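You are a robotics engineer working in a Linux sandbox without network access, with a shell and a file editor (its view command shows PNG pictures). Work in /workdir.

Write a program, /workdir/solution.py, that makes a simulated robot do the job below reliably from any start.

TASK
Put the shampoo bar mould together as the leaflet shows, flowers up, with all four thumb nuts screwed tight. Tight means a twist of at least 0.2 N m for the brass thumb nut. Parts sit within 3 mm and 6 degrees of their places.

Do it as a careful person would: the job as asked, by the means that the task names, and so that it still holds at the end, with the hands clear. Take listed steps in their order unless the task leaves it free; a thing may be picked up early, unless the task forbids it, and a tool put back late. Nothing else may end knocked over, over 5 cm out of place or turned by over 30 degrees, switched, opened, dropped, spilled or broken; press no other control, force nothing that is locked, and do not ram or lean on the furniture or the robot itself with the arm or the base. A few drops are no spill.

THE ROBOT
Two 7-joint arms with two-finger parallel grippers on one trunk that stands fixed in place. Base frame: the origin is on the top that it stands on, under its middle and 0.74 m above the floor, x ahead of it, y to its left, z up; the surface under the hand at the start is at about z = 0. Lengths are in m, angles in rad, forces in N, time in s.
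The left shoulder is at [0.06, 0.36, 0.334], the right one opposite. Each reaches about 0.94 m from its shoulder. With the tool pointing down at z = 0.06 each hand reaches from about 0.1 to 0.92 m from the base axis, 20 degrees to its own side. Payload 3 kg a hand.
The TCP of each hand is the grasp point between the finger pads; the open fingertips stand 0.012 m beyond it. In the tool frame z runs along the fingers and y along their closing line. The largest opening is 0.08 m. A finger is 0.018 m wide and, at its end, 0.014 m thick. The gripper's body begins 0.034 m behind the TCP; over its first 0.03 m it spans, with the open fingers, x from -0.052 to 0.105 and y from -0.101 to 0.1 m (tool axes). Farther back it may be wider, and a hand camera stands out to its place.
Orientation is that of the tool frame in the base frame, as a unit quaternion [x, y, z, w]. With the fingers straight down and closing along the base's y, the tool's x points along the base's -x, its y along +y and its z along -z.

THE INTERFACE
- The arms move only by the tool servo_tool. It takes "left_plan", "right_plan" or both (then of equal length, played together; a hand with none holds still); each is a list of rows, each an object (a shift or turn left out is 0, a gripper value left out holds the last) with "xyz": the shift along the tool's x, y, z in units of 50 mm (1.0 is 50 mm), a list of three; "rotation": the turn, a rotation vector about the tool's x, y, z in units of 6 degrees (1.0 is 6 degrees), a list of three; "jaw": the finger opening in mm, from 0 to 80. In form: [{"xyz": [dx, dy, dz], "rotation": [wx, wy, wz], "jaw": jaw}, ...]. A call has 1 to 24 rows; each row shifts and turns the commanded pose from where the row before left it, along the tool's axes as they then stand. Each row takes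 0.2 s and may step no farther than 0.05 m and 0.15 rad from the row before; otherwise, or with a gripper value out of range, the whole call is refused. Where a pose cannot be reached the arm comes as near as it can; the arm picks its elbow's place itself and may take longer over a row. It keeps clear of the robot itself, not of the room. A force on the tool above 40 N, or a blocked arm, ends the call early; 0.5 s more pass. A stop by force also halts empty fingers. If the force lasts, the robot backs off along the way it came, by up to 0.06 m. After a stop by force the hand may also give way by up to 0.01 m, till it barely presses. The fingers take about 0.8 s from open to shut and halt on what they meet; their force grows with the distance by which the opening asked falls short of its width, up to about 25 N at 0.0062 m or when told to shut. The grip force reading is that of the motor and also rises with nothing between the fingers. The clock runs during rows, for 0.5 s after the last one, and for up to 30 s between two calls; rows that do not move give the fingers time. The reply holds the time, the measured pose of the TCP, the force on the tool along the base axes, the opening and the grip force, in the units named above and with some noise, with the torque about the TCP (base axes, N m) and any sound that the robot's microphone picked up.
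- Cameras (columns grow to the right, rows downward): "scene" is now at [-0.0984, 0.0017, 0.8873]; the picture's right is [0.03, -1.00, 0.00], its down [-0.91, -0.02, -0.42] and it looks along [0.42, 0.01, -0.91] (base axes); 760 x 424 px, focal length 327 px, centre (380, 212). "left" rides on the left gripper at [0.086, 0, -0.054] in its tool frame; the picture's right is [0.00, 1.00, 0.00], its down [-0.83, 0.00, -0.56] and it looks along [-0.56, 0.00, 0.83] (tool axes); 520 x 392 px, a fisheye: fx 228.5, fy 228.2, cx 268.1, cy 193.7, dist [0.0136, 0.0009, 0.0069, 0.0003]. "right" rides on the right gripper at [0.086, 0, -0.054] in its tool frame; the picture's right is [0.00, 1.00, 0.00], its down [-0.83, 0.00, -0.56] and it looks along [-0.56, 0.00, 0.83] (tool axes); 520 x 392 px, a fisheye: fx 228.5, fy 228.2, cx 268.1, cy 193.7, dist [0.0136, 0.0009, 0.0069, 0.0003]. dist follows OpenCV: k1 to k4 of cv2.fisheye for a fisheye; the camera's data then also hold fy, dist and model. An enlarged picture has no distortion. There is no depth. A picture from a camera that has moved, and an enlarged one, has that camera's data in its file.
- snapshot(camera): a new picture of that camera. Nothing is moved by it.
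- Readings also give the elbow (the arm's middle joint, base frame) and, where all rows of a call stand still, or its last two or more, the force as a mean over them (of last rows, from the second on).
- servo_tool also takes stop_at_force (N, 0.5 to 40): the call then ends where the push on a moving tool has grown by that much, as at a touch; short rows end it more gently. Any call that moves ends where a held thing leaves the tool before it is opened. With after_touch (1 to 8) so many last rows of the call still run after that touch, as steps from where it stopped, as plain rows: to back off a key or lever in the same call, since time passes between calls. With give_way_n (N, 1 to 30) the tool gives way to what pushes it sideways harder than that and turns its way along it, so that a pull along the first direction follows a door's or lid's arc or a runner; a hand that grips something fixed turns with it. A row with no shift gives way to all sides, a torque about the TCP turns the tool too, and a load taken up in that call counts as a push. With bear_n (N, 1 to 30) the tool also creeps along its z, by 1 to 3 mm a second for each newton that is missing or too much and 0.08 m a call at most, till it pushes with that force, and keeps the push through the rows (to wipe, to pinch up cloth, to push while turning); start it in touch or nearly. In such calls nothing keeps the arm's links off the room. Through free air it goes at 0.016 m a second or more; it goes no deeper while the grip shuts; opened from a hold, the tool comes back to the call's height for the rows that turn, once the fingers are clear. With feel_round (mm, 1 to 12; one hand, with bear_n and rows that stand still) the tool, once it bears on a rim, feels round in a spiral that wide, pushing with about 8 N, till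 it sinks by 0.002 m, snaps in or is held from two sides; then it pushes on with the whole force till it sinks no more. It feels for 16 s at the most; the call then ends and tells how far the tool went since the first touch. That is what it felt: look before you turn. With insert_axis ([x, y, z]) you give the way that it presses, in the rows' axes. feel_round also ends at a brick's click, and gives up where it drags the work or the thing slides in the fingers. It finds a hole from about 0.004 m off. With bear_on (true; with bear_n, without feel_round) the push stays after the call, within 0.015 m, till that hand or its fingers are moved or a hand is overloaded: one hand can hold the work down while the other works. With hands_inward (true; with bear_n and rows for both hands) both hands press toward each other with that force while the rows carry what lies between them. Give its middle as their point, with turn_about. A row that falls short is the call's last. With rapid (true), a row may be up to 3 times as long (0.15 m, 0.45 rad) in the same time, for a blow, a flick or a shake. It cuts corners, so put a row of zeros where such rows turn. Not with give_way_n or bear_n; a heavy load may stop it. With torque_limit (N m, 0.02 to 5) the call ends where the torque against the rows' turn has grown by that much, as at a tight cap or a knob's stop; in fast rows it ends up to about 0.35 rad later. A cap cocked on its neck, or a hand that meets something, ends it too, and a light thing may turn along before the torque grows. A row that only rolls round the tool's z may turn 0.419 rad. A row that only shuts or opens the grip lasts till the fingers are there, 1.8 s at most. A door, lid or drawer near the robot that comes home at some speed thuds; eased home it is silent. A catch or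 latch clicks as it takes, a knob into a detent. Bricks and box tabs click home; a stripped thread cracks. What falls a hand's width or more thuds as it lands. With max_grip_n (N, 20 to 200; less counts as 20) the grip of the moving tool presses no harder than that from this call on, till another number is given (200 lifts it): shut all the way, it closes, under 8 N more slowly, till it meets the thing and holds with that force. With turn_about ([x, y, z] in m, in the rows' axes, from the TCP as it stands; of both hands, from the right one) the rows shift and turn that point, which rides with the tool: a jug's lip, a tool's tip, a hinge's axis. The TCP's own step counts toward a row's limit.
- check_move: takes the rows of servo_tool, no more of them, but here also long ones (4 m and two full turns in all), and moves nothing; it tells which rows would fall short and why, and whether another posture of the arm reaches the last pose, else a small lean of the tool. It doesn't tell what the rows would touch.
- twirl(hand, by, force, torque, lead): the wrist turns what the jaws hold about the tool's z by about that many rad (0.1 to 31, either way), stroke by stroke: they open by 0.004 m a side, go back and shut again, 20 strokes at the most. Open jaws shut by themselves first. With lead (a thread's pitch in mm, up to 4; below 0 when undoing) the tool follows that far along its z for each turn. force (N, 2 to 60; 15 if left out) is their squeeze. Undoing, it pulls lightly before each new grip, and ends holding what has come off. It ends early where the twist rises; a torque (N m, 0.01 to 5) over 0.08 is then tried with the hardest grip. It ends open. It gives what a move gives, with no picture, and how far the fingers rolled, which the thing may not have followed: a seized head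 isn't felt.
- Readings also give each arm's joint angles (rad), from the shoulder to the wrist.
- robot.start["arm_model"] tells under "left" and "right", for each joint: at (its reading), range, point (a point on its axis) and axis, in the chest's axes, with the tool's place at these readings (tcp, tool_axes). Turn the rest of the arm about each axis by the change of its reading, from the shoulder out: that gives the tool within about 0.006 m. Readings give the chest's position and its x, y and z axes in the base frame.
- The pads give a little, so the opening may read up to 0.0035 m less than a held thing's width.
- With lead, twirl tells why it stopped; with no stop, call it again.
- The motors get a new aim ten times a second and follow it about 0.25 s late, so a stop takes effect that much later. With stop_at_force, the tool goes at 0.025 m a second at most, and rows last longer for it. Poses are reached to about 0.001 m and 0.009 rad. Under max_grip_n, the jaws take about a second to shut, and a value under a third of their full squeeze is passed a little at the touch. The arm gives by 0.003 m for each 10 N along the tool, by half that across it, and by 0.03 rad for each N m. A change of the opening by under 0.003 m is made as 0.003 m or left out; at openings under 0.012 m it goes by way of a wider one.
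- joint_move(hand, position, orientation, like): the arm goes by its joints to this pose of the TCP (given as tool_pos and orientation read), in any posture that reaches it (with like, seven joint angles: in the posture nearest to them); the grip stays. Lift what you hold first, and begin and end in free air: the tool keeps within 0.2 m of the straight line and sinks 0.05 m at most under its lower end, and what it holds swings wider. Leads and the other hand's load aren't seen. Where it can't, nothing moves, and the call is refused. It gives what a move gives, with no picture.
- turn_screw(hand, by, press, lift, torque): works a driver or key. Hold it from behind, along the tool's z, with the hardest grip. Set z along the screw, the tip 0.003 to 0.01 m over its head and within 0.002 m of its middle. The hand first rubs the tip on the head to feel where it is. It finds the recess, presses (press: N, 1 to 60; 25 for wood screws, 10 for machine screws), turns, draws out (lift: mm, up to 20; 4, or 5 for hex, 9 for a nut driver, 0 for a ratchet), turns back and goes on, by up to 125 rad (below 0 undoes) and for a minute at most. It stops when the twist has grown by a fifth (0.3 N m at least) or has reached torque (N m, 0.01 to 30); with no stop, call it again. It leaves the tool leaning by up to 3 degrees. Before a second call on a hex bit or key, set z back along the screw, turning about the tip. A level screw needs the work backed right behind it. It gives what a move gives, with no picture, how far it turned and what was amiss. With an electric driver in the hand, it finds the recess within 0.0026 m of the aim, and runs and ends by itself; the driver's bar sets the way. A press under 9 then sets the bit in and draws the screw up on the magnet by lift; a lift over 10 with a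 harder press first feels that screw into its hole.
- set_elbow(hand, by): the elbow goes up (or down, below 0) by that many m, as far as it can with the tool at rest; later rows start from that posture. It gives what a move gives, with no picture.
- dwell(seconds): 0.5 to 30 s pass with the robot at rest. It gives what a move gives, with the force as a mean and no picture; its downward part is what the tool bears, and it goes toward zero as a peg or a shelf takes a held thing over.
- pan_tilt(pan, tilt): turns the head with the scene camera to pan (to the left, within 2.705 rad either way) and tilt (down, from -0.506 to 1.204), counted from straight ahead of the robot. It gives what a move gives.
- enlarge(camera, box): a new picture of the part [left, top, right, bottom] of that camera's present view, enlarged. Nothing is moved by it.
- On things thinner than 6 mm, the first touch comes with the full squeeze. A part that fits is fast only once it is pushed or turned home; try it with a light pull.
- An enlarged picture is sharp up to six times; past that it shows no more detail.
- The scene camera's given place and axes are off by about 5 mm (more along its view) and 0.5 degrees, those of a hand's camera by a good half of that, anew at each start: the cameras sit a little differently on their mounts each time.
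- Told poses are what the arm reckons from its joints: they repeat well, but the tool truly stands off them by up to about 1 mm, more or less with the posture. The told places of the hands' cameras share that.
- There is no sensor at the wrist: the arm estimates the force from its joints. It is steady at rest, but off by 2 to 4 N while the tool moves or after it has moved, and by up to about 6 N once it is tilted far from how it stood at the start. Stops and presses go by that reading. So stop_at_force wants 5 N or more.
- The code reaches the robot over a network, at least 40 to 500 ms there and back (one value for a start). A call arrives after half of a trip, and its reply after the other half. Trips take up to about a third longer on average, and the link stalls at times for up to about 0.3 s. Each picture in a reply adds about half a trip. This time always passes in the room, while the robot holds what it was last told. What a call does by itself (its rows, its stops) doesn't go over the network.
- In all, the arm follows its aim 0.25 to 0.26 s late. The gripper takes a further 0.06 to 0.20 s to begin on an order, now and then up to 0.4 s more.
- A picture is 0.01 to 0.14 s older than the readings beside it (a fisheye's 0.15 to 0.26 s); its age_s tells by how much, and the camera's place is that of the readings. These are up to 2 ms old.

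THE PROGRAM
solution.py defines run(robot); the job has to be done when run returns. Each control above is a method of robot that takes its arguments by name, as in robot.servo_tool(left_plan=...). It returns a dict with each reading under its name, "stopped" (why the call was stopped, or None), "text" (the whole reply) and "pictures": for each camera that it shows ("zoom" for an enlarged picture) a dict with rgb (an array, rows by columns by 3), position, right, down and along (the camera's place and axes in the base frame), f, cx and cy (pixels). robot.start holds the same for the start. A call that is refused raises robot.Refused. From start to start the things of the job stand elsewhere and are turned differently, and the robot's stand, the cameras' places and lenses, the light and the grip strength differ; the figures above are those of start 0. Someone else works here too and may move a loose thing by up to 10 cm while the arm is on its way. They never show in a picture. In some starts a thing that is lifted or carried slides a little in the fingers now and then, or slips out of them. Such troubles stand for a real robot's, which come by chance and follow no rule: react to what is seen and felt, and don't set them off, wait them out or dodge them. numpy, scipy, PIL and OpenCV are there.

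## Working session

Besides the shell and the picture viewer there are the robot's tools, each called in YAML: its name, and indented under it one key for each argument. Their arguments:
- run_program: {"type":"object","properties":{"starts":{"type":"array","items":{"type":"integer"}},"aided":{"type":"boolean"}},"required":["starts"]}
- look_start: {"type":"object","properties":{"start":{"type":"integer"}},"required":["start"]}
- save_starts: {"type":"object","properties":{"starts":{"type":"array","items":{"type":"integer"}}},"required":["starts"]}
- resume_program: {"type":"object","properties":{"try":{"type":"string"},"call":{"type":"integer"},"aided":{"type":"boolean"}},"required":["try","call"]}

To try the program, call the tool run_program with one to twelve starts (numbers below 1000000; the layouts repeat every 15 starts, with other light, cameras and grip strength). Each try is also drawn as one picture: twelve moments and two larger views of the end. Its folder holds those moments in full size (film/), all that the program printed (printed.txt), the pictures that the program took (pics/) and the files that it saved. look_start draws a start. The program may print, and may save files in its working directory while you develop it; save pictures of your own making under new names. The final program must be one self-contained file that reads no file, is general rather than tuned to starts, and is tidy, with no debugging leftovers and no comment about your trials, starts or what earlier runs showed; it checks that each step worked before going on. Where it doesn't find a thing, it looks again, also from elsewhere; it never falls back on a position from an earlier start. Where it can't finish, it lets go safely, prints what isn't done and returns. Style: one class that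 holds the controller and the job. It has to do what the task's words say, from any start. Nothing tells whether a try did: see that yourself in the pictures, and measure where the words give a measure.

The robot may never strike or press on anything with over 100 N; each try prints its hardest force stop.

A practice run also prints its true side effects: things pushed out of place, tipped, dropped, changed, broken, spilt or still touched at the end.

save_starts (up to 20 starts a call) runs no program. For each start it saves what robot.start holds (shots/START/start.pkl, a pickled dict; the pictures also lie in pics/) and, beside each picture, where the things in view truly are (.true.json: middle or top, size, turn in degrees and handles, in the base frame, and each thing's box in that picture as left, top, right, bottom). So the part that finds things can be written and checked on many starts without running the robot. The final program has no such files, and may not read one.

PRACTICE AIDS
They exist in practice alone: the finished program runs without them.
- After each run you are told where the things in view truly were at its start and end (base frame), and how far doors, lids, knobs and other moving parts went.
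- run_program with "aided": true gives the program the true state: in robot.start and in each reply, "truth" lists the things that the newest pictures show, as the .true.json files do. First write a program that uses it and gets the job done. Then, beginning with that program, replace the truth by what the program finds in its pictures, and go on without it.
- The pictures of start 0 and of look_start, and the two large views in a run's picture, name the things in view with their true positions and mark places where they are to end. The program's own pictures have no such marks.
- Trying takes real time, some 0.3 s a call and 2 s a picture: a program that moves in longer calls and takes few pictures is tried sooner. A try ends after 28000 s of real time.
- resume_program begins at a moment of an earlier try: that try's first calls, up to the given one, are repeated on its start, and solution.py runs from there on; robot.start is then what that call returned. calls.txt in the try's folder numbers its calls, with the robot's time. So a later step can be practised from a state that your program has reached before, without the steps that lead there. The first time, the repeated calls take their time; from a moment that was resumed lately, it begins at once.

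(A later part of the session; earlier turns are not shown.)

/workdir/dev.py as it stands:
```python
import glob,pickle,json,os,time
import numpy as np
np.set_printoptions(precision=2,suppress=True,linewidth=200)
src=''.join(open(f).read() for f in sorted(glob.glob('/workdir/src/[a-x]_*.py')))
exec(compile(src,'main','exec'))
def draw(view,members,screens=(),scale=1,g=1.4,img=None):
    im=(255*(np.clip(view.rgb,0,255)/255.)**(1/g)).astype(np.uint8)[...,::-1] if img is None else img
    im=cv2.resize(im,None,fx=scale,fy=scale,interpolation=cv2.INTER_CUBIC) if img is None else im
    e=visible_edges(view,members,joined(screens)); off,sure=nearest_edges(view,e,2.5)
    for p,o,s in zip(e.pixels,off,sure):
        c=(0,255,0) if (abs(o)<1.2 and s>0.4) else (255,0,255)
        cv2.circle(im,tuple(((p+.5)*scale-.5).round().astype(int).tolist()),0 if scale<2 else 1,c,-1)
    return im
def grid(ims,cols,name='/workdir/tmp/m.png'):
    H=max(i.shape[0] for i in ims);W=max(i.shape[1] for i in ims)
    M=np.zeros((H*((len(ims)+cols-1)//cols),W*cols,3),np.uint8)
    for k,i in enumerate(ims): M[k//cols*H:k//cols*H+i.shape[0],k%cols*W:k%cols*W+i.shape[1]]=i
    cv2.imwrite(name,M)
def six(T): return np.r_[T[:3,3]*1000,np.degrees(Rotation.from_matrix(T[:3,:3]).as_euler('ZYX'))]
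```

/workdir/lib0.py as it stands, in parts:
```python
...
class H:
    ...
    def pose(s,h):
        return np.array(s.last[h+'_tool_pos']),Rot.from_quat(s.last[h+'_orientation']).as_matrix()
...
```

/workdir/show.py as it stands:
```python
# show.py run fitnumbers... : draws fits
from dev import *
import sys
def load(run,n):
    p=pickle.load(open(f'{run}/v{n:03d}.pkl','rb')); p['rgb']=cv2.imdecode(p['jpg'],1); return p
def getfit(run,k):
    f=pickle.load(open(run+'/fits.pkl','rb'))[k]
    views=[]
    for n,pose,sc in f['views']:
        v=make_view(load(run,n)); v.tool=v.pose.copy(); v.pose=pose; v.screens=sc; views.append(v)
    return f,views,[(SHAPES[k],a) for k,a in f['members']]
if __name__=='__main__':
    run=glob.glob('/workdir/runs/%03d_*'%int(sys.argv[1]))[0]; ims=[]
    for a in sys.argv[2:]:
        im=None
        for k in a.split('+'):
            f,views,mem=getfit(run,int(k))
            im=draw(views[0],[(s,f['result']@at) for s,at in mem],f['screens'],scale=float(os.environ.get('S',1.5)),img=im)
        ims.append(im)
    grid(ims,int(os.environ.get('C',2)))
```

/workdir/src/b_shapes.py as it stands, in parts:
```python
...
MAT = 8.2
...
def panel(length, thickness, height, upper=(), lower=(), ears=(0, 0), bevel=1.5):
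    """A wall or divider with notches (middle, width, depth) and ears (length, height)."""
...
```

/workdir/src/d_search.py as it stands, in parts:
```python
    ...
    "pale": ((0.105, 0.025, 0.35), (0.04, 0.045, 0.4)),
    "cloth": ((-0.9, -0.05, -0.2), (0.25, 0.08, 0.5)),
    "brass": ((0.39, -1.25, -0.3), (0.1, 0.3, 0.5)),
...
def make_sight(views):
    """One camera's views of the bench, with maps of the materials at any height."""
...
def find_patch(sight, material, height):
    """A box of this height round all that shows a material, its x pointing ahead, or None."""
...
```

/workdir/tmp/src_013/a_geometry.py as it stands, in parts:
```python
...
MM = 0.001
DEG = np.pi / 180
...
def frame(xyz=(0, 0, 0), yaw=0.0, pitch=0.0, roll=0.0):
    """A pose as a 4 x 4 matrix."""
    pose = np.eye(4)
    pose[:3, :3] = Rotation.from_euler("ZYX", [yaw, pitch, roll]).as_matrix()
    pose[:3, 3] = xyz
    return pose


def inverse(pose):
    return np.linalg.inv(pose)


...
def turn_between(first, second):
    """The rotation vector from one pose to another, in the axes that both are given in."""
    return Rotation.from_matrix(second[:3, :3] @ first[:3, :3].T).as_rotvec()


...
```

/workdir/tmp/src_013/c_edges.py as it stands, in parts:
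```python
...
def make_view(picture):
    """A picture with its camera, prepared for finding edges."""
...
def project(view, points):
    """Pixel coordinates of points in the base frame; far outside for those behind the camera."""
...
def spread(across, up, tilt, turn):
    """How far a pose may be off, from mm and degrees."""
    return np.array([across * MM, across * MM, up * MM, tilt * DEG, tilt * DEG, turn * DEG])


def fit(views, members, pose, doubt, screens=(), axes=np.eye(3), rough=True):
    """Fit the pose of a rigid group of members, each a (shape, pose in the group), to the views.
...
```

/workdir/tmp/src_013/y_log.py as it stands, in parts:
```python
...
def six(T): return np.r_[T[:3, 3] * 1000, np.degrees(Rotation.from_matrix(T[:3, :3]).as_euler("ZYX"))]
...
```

View /workdir/tmp/m.png

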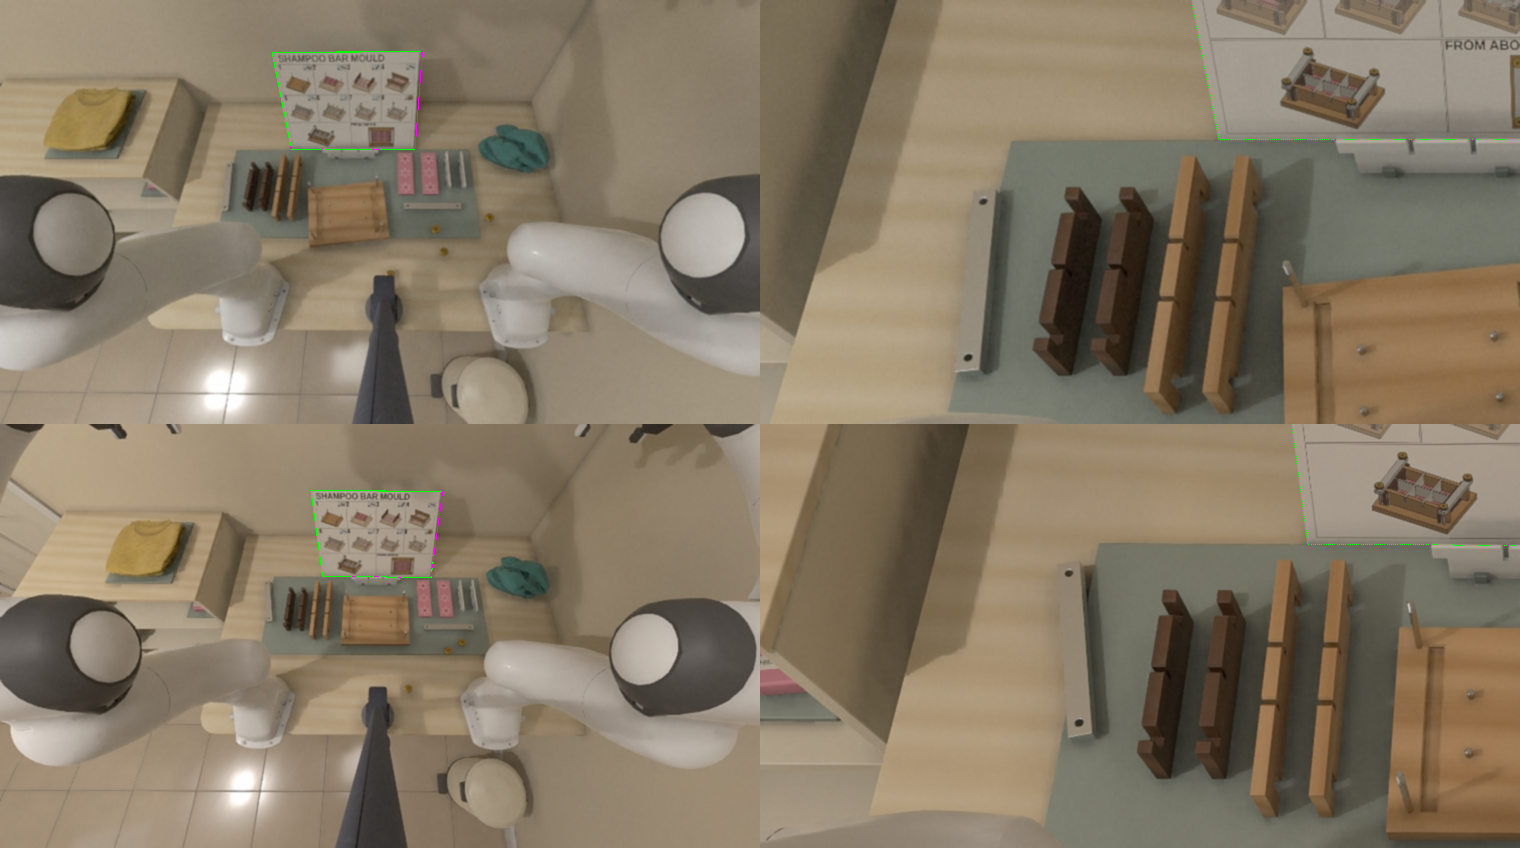

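```bash
cd /workdir && sed -i 's/"cloth": ((-0.9, -0.05, -0.2), (0.25, 0.08, 0.5))/"cloth": ((-0.5, 0.05, -0.3), (0.12, 0.06, 0.5))/' src/d_search.py && cat > t14.py <<'E'
from show import *
C=pickle.load(open('tmp/colours.pkl','rb'))
R={}
for run in sorted(glob.glob('runs/014_*'))[:4]:
    views=[make_view(load(run,n)) for n in range(1,6)]
    G=C[run]['G']
    for v in views: v.pose=inverse(G)@v.pose
    s=make_sight(views[1:]); mat=find_patch(s,'mat',MAT)
    guess=mat.pose@frame([mat.half[0]+0.005,0,0],90*DEG,0,30*DEG)
    for w in (416,420,424,428):
      for h in (293,297,301):
        r=fit(views,[(panel(w,1,h),np.eye(4))],guess,spread(8,0.01,1,1))
        R.setdefault((w,h),[]).append(np.r_[six(inverse(mat.pose)@r.pose),r.support])
for k,v in R.items(): print(k,np.mean(v,0),np.std(v,0))
E
python t14.py
```

```text
(416, 293) [165.21  -3.65   1.75  89.27   0.97  31.33   0.87] [0.63 0.3  0.11 0.11 0.08 0.09 0.02]
(416, 297) [164.66  -3.56   2.56  89.29   0.94  31.86   0.9 ] [1.77 0.34 2.54 0.26 0.27 1.91 0.04]
(416, 301) [166.03  -3.6    0.64  89.38   0.77  30.47   0.92] [0.57 0.31 0.21 0.13 0.11 0.15 0.01]
(420, 293) [164.42  -0.66   1.91  91.14  -1.35  31.44   0.83] [1.48 0.39 0.39 0.14 0.09 0.3  0.01]
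(420, 297) [162.38  -0.86   5.54  90.71  -0.96  34.02   0.85] [0.35 0.36 0.36 0.05 0.06 0.25 0.05]
(420, 301) [164.91  -0.32   1.21  91.05  -1.22  30.89   0.88] [1.57 0.62 0.49 0.19 0.02 0.36 0.02]
(424, 293) [165.35   0.55   1.52  89.49   0.69  31.16   0.91] [0.57 0.31 0.07 0.08 0.05 0.06 0.02]
(424, 297) [164.8    0.61   2.32  89.48   0.72  31.69   0.94] [1.64 0.31 2.37 0.23 0.26 1.79 0.04]
(424, 301) [166.     0.56   0.63  89.58   0.52  30.47   0.96] [0.53 0.31 0.21 0.1  0.09 0.16 0.01]
(428, 293) [168.45   0.37   2.8   88.91   1.46  32.09   0.84] [3.62 1.35 0.31 0.22 0.26 0.22 0.02]
(428, 297) [169.09   0.39   1.86  89.02   1.28  31.35   0.88] [5.16 1.39 2.1  0.29 0.44 1.54 0.  ]
(428, 301) [165.82  -1.9    0.74  89.79   0.31  30.56   0.85] [0.45 0.43 0.24 0.03 0.06 0.18 0.02]
```

```bash
cd /workdir && cat > t15.py <<'E'
from show import *
run='runs/014_start106'
ims=[]
for n in (1,6):
    p=load(run,n); im=(255*(p['rgb']/255.)**(1/1.3)).astype(np.uint8)[...,::-1]
    v=make_view(p)
    im=cv2.resize(im,None,fx=1.5,fy=1.5,interpolation=cv2.INTER_CUBIC)
    for y in (0.6,0.65,0.7,-0.55):
        px=project(v,np.array([[x,y,0] for x in np.arange(0.0,0.8,0.02)]))
        for q in px: cv2.circle(im,tuple((q*1.5).astype(int).tolist()),1,(0,0,255),-1)
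    ims.append(im); print(v.pose[:3,3])
grid(ims,2)
E
python t15.py
```

```text
[-0.1  -0.    0.89]
[0.34 0.4  0.65]
```

View /workdir/tmp/m.png

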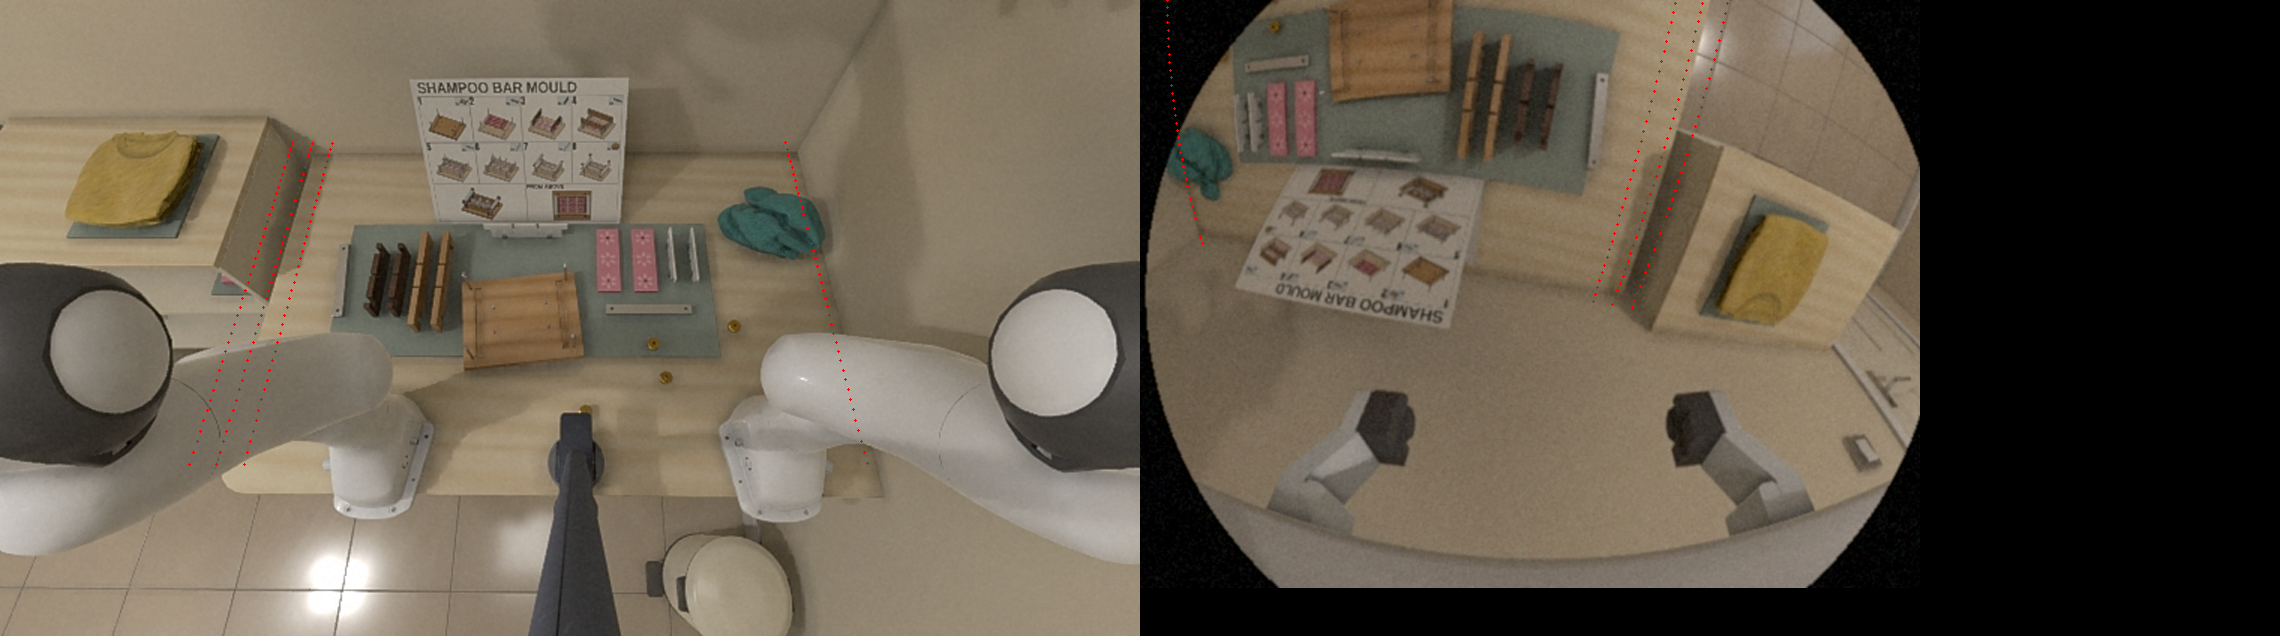

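```bash
cd /workdir && cat > t15.py <<'E'
from show import *
from scipy.optimize import least_squares
run='runs/014_start106'
C=pickle.load(open('tmp/colours.pkl','rb'))
a,b=[make_view(load(run,n)) for n in (1,6)]; a.pose=inverse(C[run]['G'])@a.pose
for p,q in (((215,265),(1722-1140,146)),((268,118),(1652-1140,329))):
    r=least_squares(lambda X:np.r_[project(a,X)-np.array(p)/1.5,project(b,X)-np.array(q)/1.5],[0.5,0.7,0.1]); print(r.x,r.fun)
for p in ((797,152),(883,495),(305,153)):
    r=least_squares(lambda X:project(a,np.r_[X,0])-np.array(p)/1.5,[0.5,0]); print(r.x)
E
python t15.py
```

```text
[0.36 0.7  0.11] [-0.47  0.16 -0.53  0.1 ]
[0.77 0.72 0.09] [ 0.06 -0.07  0.07 -0.05]
[ 0.74 -0.55]
[-0.05 -0.55]
[0.75 0.68]
```

```bash
cd /workdir && cat > t16.py <<'E'
# held fits: deviation from the nominal grip (tool axes x,z,pitch) with different priors
from show import *
import sys
for run in sorted(glob.glob('runs/013_*')):
    F=pickle.load(open(run+'/fits.pkl','rb')); print(run)
    nom=None; out=''
    for k,f in enumerate(F):
        if abs(f['doubt'][0]-0.003)<1e-9 and abs(f['doubt'][1]-0.0004)<1e-9:
            kind=f['members'][0][0]
            if kind=='thumb nut': continue
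            A=f['axes']; n=f['views'][0][0]
            f,views,mem=getfit(run,k); v=views[0]
            local=inverse(v.pose)@f['pose']
            if nom is None: nom=local; out+='\n  %-13s'%kind
            start=v.pose@nom; o=[]
            for dz,dp in ((2,2),(0.5,0.5)):
                r=fit(views,mem,start,np.array([3*MM,0.4*MM,dz*MM,0.4*DEG,dp*DEG,0.4*DEG]),f['screens'],A)
                d=np.r_[A.T@(r.pose-start)[:3,3]*1000,A.T@turn_between(start,r.pose)/DEG]
                o.append('%4.1f %4.1f %4.1f'%(d[0],d[2],d[4]))
            out+=' | '+' / '.join(o)
        elif abs(f['doubt'][0]-0.004)<1e-9 and f['members'][0][0]!='base': nom=None
    print(out)
E
python t16.py 2>&1 | cut -c1-190
```

```text
runs/013_start0

  flower plate  |  0.9  0.7 -0.3 /  0.9  0.7 -0.3 |  0.4  0.7 -0.3 /  0.4  0.6 -0.3 |  0.3  0.6 -0.5 /  0.3  0.6 -0.5
  flower plate  |  0.2  0.3 -0.3 /  0.2  0.3 -0.3 |  0.9  0.1 -0.4 /  0.9  0.1 -0.4 |  0.3  0.1 -0.2 /  0.3  0.1 -0.2
  short wall    | -0.6  1.1 -0.6 / -0.4  0.8 -0.5 | -1.5  0.3 -1.6 / -0.2  0.8 -0.4 | -0.7  1.1 -0.8 / -0.4  0.8 -0.6 | -0.6  1.1 -0.8 / -0.4  0.8 -0.6 | -0.6  0.8 -0.8 / -0.3  0.6 -0.6
  short wall    | -0.1 -0.3 -0.3 /  0.0 -0.2 -0.1 | -0.1 -0.5 -0.3 /  0.1 -0.1 -0.0 |  0.5 -0.3  0.5 /  0.3 -0.2  0.2
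  long wall     | -0.9 -0.3 -0.5 / -0.8 -0.2 -0.4 | -0.8 -0.4 -0.5 / -0.8 -0.3 -0.4 | -0.5 -0.6 -0.5 / -0.7 -0.5 -0.4
  long wall     |  3.9 -2.0  1.8 / -0.8  0.1  0.1 | -0.6  0.0  0.2 / -0.7  0.0  0.2 | -0.6  0.0  0.2 / -0.6  0.0  0.2 | -0.1 -0.2  0.4 / -0.2 -0.1  0.3
  long divider  | -0.4  0.4  0.3 / -0.5  0.2  0.0 | -0.3  0.5  0.3 / -0.3  0.3  0.2 | -0.1  0.4  0.6 / -0.2  0.3  0.3 | -0.1  0.4  0.5 / -0.4  0.2  0.1 |  0.4  0.7  1.2 / -0.3  0.2  0.3
  short divider | -0.4 -0.0 -0.2 / -0.4 -0.0 -0.1 | -0.5 -0.4 -0.2 / -0.4 -0.2 -0.1 | -0.3 -0.3 -0.0 / -0.3 -0.1 -0.0
  short divider | -0.0 -0.5 -0.1 /  0.0 -0.2 -0.1 |  0.2 -1.1  0.6 /  0.1 -0.5  0.2 |  0.4 -1.2  0.9 /  0.2 -0.4  0.2
  clamp bar     | -0.0 -0.4 -0.1 / -0.0 -0.4 -0.1 | -0.0 -0.5 -0.1 / -0.1 -0.4 -0.1 |  0.0 -0.6 -0.1 /  0.0 -0.6 -0.0
  clamp bar     | -0.1  0.0 -0.0 / -0.1  0.0 -0.0 | -0.1 -0.3  0.7 / -0.1 -0.3  0.5 |  0.5 -0.9  4.9 /  0.5 -1.0  1.4 |  0.6 -0.5  4.8 /  0.9 -0.5  1.3
  clamp bar     |  0.8  0.5 -0.6 /  0.7  0.4 -0.4 |  0.8 -0.2  0.1 /  0.8 -0.1  0.1 |  0.6  0.0  0.1 /  0.6  0.0  0.0
runs/013_start1

  flower plate  | -0.1 -0.1 -0.3 / -0.1 -0.1 -0.3 | -0.1 -0.2 -0.3 / -0.1 -0.2 -0.3 | -0.1 -0.2 -0.1 / -0.1 -0.2 -0.1
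  flower plate  | -0.2  0.4 -0.3 / -0.2  0.4 -0.3 | -0.1  0.4 -0.3 / -0.1  0.4 -0.3 | -0.0  0.2 -0.3 / -0.1  0.2 -0.3
  short wall    | -0.6  0.0 -0.1 / -0.6  0.0 -0.1 | -0.5  0.0 -0.1 / -0.5  0.0 -0.1 | -0.7 -0.2 -0.3 / -0.7 -0.2 -0.3
  short wall    | -0.4  0.3 -0.3 / -0.3  0.2 -0.2 | -0.5  0.3 -0.3 / -0.3  0.2 -0.2 | -0.3  0.2 -0.3 / -0.1  0.1 -0.2
  long wall     | -0.5 -0.1 -0.5 / -0.4 -0.1 -0.4 | -0.6 -0.1 -0.5 / -0.5 -0.1 -0.4 | -0.0 -0.5 -0.6 / -0.1 -0.4 -0.5
  long wall     |  2.0 -1.1  0.8 /  1.2 -0.6  0.5 | -0.2  0.0 -0.1 / -0.1  0.0 -0.1 | -0.1  0.0 -0.1 / -0.1  0.0 -0.1 |  0.2 -0.1  0.1 /  0.2 -0.1  0.1
  long divider  |  0.6  0.1  0.1 /  0.5  0.1  0.0 |  0.6  0.2  0.1 /  0.6  0.2  0.1 |  0.7  0.2  0.3 /  0.7  0.1  0.1
  short divider |  0.8 -0.2  0.5 /  0.6 -0.0  0.2 |  1.3 -1.1  1.4 /  0.7 -0.4  0.4 |  1.7 -2.6  2.2 /  0.7 -0.5  0.4
  short divider | -0.9 -0.9 -1.1 / -0.3 -0.0 -0.2 |  0.1 -1.4 -1.0 /  0.7 -0.1  0.1 | -0.1 -0.4 -0.8 /  0.5  0.0 -0.2
  clamp bar     |  0.4  0.6  0.0 /  0.4  0.5  0.0 |  0.4  0.3  0.0 /  0.4  0.3  0.0 |  0.5  0.3  0.0 /  0.5  0.3  0.0
  clamp bar     | -0.1  0.1 -0.4 / -0.2  0.1 -0.3 | -0.1 -0.1 -0.3 / -0.1 -0.1 -0.3 | -0.2 -0.1 -0.7 / -0.2 -0.1 -0.6
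runs/013_start13

  flower plate  |  1.1  0.4 -0.2 /  0.3  0.6 -0.1 |  1.1  0.4 -0.2 /  0.4  0.5 -0.1 |  0.5  0.4 -0.3 /  0.5  0.4 -0.3
  flower plate  |  0.3  0.6 -0.2 /  0.3  0.5 -0.2 |  0.2  0.6 -0.2 /  0.2  0.6 -0.2 |  0.3  0.5 -0.3 /  0.3  0.4 -0.2
  short wall    | -0.3  0.4 -0.5 / -0.2  0.4 -0.4 | -0.1  0.2 -0.4 / -0.0  0.2 -0.3 | -0.3  0.2 -0.6 / -0.3  0.2 -0.6
  short wall    | -0.1 -0.3 -0.5 / -0.1 -0.2 -0.3 | -0.2 -0.3 -0.6 / -0.1 -0.3 -0.5 |  0.1 -0.3 -0.2 /  0.1 -0.3 -0.2
  long wall     | -1.1  0.5 -0.7 / -0.5  0.2 -0.5 | -0.9  0.4 -0.5 / -0.5  0.3 -0.4 | -0.1 -0.0 -0.3 / -0.1 -0.0 -0.2
  long wall     | -0.6 -0.1 -0.6 / -0.6 -0.1 -0.6 | -0.4 -0.2 -0.6 / -0.4 -0.2 -0.5 |  0.0 -0.5 -0.6 / -0.0 -0.4 -0.5
  long divider  |  0.1  0.1 -0.4 /  0.4  0.0 -0.2 |  0.6 -0.1 -0.0 /  0.6 -0.0 -0.0 |  0.7 -1.3 -0.6 /  0.7 -0.2 -0.0
  short divider | -0.3  0.0 -0.7 / -0.1  0.1 -0.1 | -0.7 -0.7 -1.2 / -0.1 -0.0 -0.1 | -0.4 -0.4 -0.7 / -0.1 -0.0 -0.1
  short divider |  0.2  0.3 -0.7 /  0.3  0.0 -0.3 |  0.3 -0.0 -0.3 /  0.3 -0.1 -0.2 |  0.3  0.0 -0.2 /  0.4  0.0 -0.0
  clamp bar     | -1.1  2.9 -1.4 / -1.2  1.0 -0.7 | -1.0  1.6 -1.4 / -1.2  0.7 -0.7 | -1.2  1.6 -0.9 / -1.2  0.4 -0.5
  clamp bar     |  0.2  1.5  1.4 /  0.0  0.2  0.4 |  0.2  1.4  1.4 /  0.1  0.2  0.4 |  0.2  1.3  1.2 /  0.1  0.3  0.4
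runs/013_start16

  flower plate  |  0.2  0.1 -0.2 /  0.3  0.1 -0.2 |  0.2 -0.0 -0.2 /  0.2 -0.0 -0.2 |  0.2 -0.1 -0.2 /  0.2 -0.1 -0.2
  flower plate  |  0.1  0.3 -0.4 /  0.1  0.3 -0.4 |  0.8  0.1 -0.6 /  0.7  0.1 -0.5 |  0.8 -0.1 -0.8 /  0.8 -0.1 -0.8 |  0.8 -0.1 -0.9 /  0.9 -0.1 -0.9 |  0.8 -0.1 -0.8 /  0.8 -0.1 -0.8 |  0
runs/013_start2

  flower plate  | -0.1  0.7 -0.2 / -0.1  0.7 -0.2 | -0.1  0.6 -0.3 / -0.0  0.5 -0.3 | -0.1  0.5 -0.2 / -0.1  0.5 -0.2
  flower plate  |  0.9  0.5 -0.3 /  0.9  0.4 -0.3 |  0.9  0.5 -0.3 /  0.9  0.4 -0.3 |  1.0 -0.1 -0.3 /  1.0 -0.1 -0.3
  short wall    | -0.0  0.6 -0.6 /  0.1  0.5 -0.5 |  0.2  0.5 -0.5 /  0.3  0.4 -0.4 |  0.0  0.4 -0.8 /  0.1  0.3 -0.6 |  0.0  0.5 -0.7 /  0.1  0.5 -0.6 |  0.1  0.4 -0.7 /  0.2  0.4 -0.6
  short wall    | -1.3 -0.6 -0.0 / -1.3 -0.4  0.0 | -0.8 -0.7  0.4 / -1.0 -0.5  0.2 | -1.1 -0.6  0.1 / -1.2 -0.5  0.1 | -1.1 -0.6  0.2 / -1.2 -0.5  0.1 | -0.9 -0.7  0.4 / -1.1 -0.5  0.2
  long wall     | -0.1 -0.4 -0.3 / -0.3 -0.3 -0.3 |  0.1 -0.4 -0.2 / -0.2 -0.3 -0.2 |  0.3 -0.5 -0.1 /  0.1 -0.4 -0.1
  long wall     | -0.6 -0.7 -0.4 / -0.7 -0.5 -0.3 | -0.8 -0.6 -0.4 / -0.9 -0.5 -0.4 |  0.2 -1.1 -0.2 / -0.0 -0.9 -0.1
  long divider  | -0.2 -0.1 -0.4 / -0.0  0.1 -0.1 |  0.1  0.2  0.0 /  0.0  0.1 -0.0 |  0.2  0.4  0.2 /  0.0  0.1 -0.1
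  short divider | -0.1  0.6  0.2 / -0.2  0.1 -0.0 | -0.1 -1.8  0.1 / -0.1 -0.3  0.1 | -0.3 -1.0 -0.5 / -0.1 -0.2  0.0 | -0.2 -2.1 -0.4 / -0.0 -0.3  0.1 | -0.0 -1.8 -0.0 / -0.0 -0.3  0.1 | -0
  short divider | -0.2  0.6  0.1 / -0.2  0.1 -0.0 | -0.1 -1.7  0.2 / -0.2 -0.1  0.0 |  0.0 -2.7  0.4 / -0.2 -0.1  0.0 |  0.0 -2.2  0.4 / -0.2 -0.3  0.0 | -0.1 -2.7 -0.0 / -0.1 -0.5  0.1 | -0
  short divider |  0.1  0.2 -0.8 /  0.2  0.1 -0.1 |  0.6 -2.1  0.3 /  0.5 -0.5  0.1 |  0.5 -1.8  0.2 /  0.4 -0.4  0.1 |  0.5 -2.3 -0.0 /  0.5 -0.5  0.2 |  0.2 -1.6 -0.4 /  0.4 -0.3  0.1 |  0
  short divider | -0.7  0.8 -0.6 / -0.5  0.2 -0.1 | -0.3 -2.2  0.3 /  0.5 -0.5  0.1 | -0.3 -2.1 -0.0 / -0.3 -0.5  0.1 | -0.5 -2.1 -0.3 /  0.5 -0.3  0.0 | -0.3 -2.2 -0.2 / -0.2 -0.4  0.1 | -0
runs/013_start3

  flower plate  |  0.3  0.2  0.0 /  0.3  0.2  0.0 |  0.3  0.1  0.0 /  0.3  0.1  0.0 |  0.3 -0.0  0.3 /  0.3 -0.0  0.3
  flower plate  |  0.9 -0.6 -0.1 /  0.9 -0.5 -0.1 |  1.0 -0.6 -0.1 /  1.0 -0.6 -0.1 |  1.0 -0.8 -0.2 /  1.0 -0.8 -0.2
  short wall    | -0.6  0.7 -0.7 / -0.5  0.5 -0.4 | -0.7  0.6 -0.7 / -0.6  0.5 -0.5 | -0.8  0.7 -0.9 / -0.6  0.5 -0.6
  short wall    |  0.1 -0.3 -0.4 /  0.2 -0.2 -0.3 |  0.3 -0.3 -0.1 /  0.3 -0.3 -0.1 |  0.2 -0.5 -0.5 /  0.2 -0.4 -0.4
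  long wall     |  0.2  0.2 -0.2 /  0.3  0.1 -0.1 |  0.2  0.0 -0.3 /  0.3 -0.0 -0.2 |  0.3 -0.1 -0.5 /  0.3 -0.1 -0.5
  long wall     | -0.2 -0.5 -0.1 / -0.4 -0.4 -0.1 | -0.3 -0.4 -0.1 / -0.4 -0.3 -0.1 | -0.8 -0.4 -0.4 / -0.8 -0.3 -0.4
  long divider  |  2.2 -1.3  2.1 /  0.2 -0.4  0.5 |  3.4 -2.3  2.5 /  0.6 -0.5  0.7 | -1.4  3.6 -3.0 /  0.1  0.4 -0.4 | -2.3  3.7 -3.8 / -0.1  0.4 -0.3 | -2.5  3.2 -4.2 / -0.1  0.4 -0.3 | -3
  short divider | -0.8 -0.8 -1.3 /  0.3  0.0 -0.1 | -0.8 -0.9 -1.4 /  0.3  0.0 -0.1 | -1.1  0.8 -0.9 / -0.1  0.1 -0.2 | -1.4 -0.8 -1.8 /  0.1  0.0 -0.1 | -1.4 -0.9 -1.9 /  0.1  0.0 -0.1 | -0
  short divider |  1.0 -0.3 -0.3 /  1.1  0.0 -0.1 |  1.3 -0.6 -0.2 /  1.6 -0.1  0.1 | -0.0  0.1 -0.6 /  0.9  0.1 -0.1
  clamp bar     | -0.6  0.7 -0.5 / -0.7  0.5 -0.3 | -0.5  0.4 -0.3 / -0.6  0.2 -0.1 | -0.6  0.5 -0.6 / -0.7  0.3 -0.4
  clamp bar     | -0.2 -0.5 -0.2 / -0.2 -0.4 -0.2 | -0.2 -0.7  0.0 / -0.2 -0.6  0.0 | -0.2 -1.0  0.0 / -0.2 -0.8  0.1 | -0.2 -1.0  0.1 / -0.2 -0.8  0.1 | -0.1 -1.1  0.1 / -0.1 -0.9  0.1
runs/013_start5

  flower plate  |  0.2  0.5  0.0 /  0.2  0.5  0.0 |  0.2  0.4  0.0 /  0.2  0.4  0.0 |  0.0  0.4 -0.0 /  0.0  0.4 -0.0
  flower plate  |  0.0  0.8 -0.1 /  0.0  0.8 -0.1 |  0.1  0.8 -0.1 /  0.1  0.8 -0.1 |  0.1  0.8 -0.0 /  0.1  0.7 -0.0
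  short wall    | -0.0  0.0 -0.3 /  0.0  0.0 -0.3 |  0.0  0.0 -0.3 /  0.1  0.0 -0.3 | -0.1 -0.1 -0.5 /  0.0 -0.1 -0.4
  short wall    | -0.4 -0.1 -0.3 / -0.3 -0.1 -0.3 | -0.2 -0.2 -0.2 / -0.1 -0.2 -0.2 | -0.6 -0.2 -0.6 / -0.5 -0.2 -0.5
  long wall     |  0.2 -0.5  0.0 / -0.0 -0.3 -0.0 |  0.7 -0.7  0.2 /  0.4 -0.5  0.1 |  0.3 -0.8 -0.3 /  0.2 -0.7 -0.2
  long wall     |  0.5 -0.4  0.3 /  0.3 -0.2  0.2 | -0.4  0.1 -0.3 / -0.4  0.1 -0.2 | -0.0 -0.2 -0.1 /  0.0 -0.2 -0.1
  long divider  |  0.6  0.0  0.3 /  0.5  0.0  0.1 |  2.2  1.0  2.3 /  0.6 -0.0  0.2 |  0.8  0.2  0.5 /  0.7  0.1  0.2
  short divider | -0.1  1.0 -0.7 /  0.0  0.3 -0.2 |  0.0  0.3 -0.3 /  0.1  0.1 -0.1 | -0.2 -0.2 -0.6 /  0.1  0.0 -0.1
  short divider | -0.0 -0.4  0.1 / -0.1 -0.2  0.0 |  0.2 -1.0  0.7 / -0.0 -0.4  0.2 |  0.3 -1.0  0.8 /  0.1 -0.4  0.2
  clamp bar     |  0.2  1.1 -0.4 /  0.2  0.9 -0.3 | -0.4  1.4 -0.5 / -0.3  1.2 -0.4 |  0.1  1.3 -0.9 /  0.1  0.5 -0.3 | -0.3  1.1 -0.6 / -0.2  0.8 -0.5 | -0.6  0.7 -1.1 / -0.1  0.5 -1.0 | -0
  clamp bar     |  0.1  0.1  0.1 /  0.1  0.1  0.1 |  0.1 -0.0  0.1 /  0.1 -0.0  0.1 |  0.2 -0.1  0.2 /  0.2 -0.1  0.2
runs/013_start9

  flower plate  | -0.1  0.9  0.0 / -0.1  0.9  0.0 | -0.1  0.9  0.1 / -0.1  0.8  0.1 | -0.1  0.7  0.1 / -0.1  0.6  0.1
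  flower plate  |  0.1  0.5  0.2 /  0.1  0.5  0.2 |  0.2  0.5  0.1 /  0.2  0.5  0.1 |  0.2  0.5  0.3 /  0.2  0.5  0.3
  short wall    | -0.8  0.4 -0.5 / -0.6  0.3 -0.4 | -0.5  0.3 -0.4 / -0.4  0.2 -0.3 | -0.1  0.5  0.3 / -0.1  0.3  0.3
  short wall    | -0.2  0.6 -0.1 / -0.1  0.5 -0.1 | -0.1  0.6 -0.0 / -0.0  0.5 -0.0 | -0.2  0.5 -0.2 / -0.2  0.4 -0.1
  long wall     |  0.3  2.5 -1.2 /  0.1  1.2 -0.0
  long wall     | -1.3  0.2 -0.7 / -1.1  0.2 -0.6 | -1.0  0.1 -0.5 / -0.9  0.0 -0.5 | -1.0 -0.1 -0.7 / -1.0 -0.0 -0.6
  long wall     |  0.2  0.1 -0.1 /  0.3  0.0 -0.1 |  0.1  0.1 -0.1 /  0.2  0.1 -0.1 |  0.2  0.1 -0.2 /  0.2  0.1 -0.2
  long divider  |  0.3  0.4  0.1 /  0.3  0.2  0.0 |  0.2  0.1 -0.2 /  0.2  0.1 -0.1 |  0.6  0.2  0.4 /  0.4  0.1  0.1
  short divider | -0.1  0.4  0.0 / -0.2  0.1 -0.0 | -0.0 -0.8  0.4 / -0.2 -0.3  0.1 | -0.1 -0.5  0.1 / -0.2 -0.2 -0.0
  short divider | -0.7 -0.8 -1.4 /  0.1  0.0 -0.1 | -0.2 -0.0 -0.6 /  0.0 -0.0 -0.2 | -0.5  0.6 -1.2 / -0.2  0.0 -0.4
  clamp bar     | -0.1  0.6  0.0 / -0.1  0.5  0.1 | -0.4  0.4  0.3 / -0.4  0.4  0.3 | -0.8  1.8 -3.5 / -4.3  1.2 -1.8 | -0.9  2.0 -3.5 / -4.8  0.9 -1.5 | -1.7  3.2 -7.5 / -1.7  0.6 -0.2 |  1
  clamp bar     | -0.5 -6.0  4.6 / -0.3 -0.4  0.5
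  clamp bar     |  0.1  0.2 -0.1 /  0.1  0.2 -0.1 |  0.2 -0.1  0.1 /  0.2 -0.1  0.1 |  0.2 -0.3  0.2 /  0.2 -0.2  0.2 |  0.2 -0.2  0.1 /  0.2 -0.2  0.1 |  0.2 -0.4  0.2 /  0.2 -0.3  0.2 |  0
  clamp bar     |  0.3  0.5 -0.4 /  0.2  0.3 -0.3 |  0.1  0.0  0.0 /  0.1  0.0  0.0 |  0.0 -0.3  0.2 /  0.1 -0.2  0.2
```

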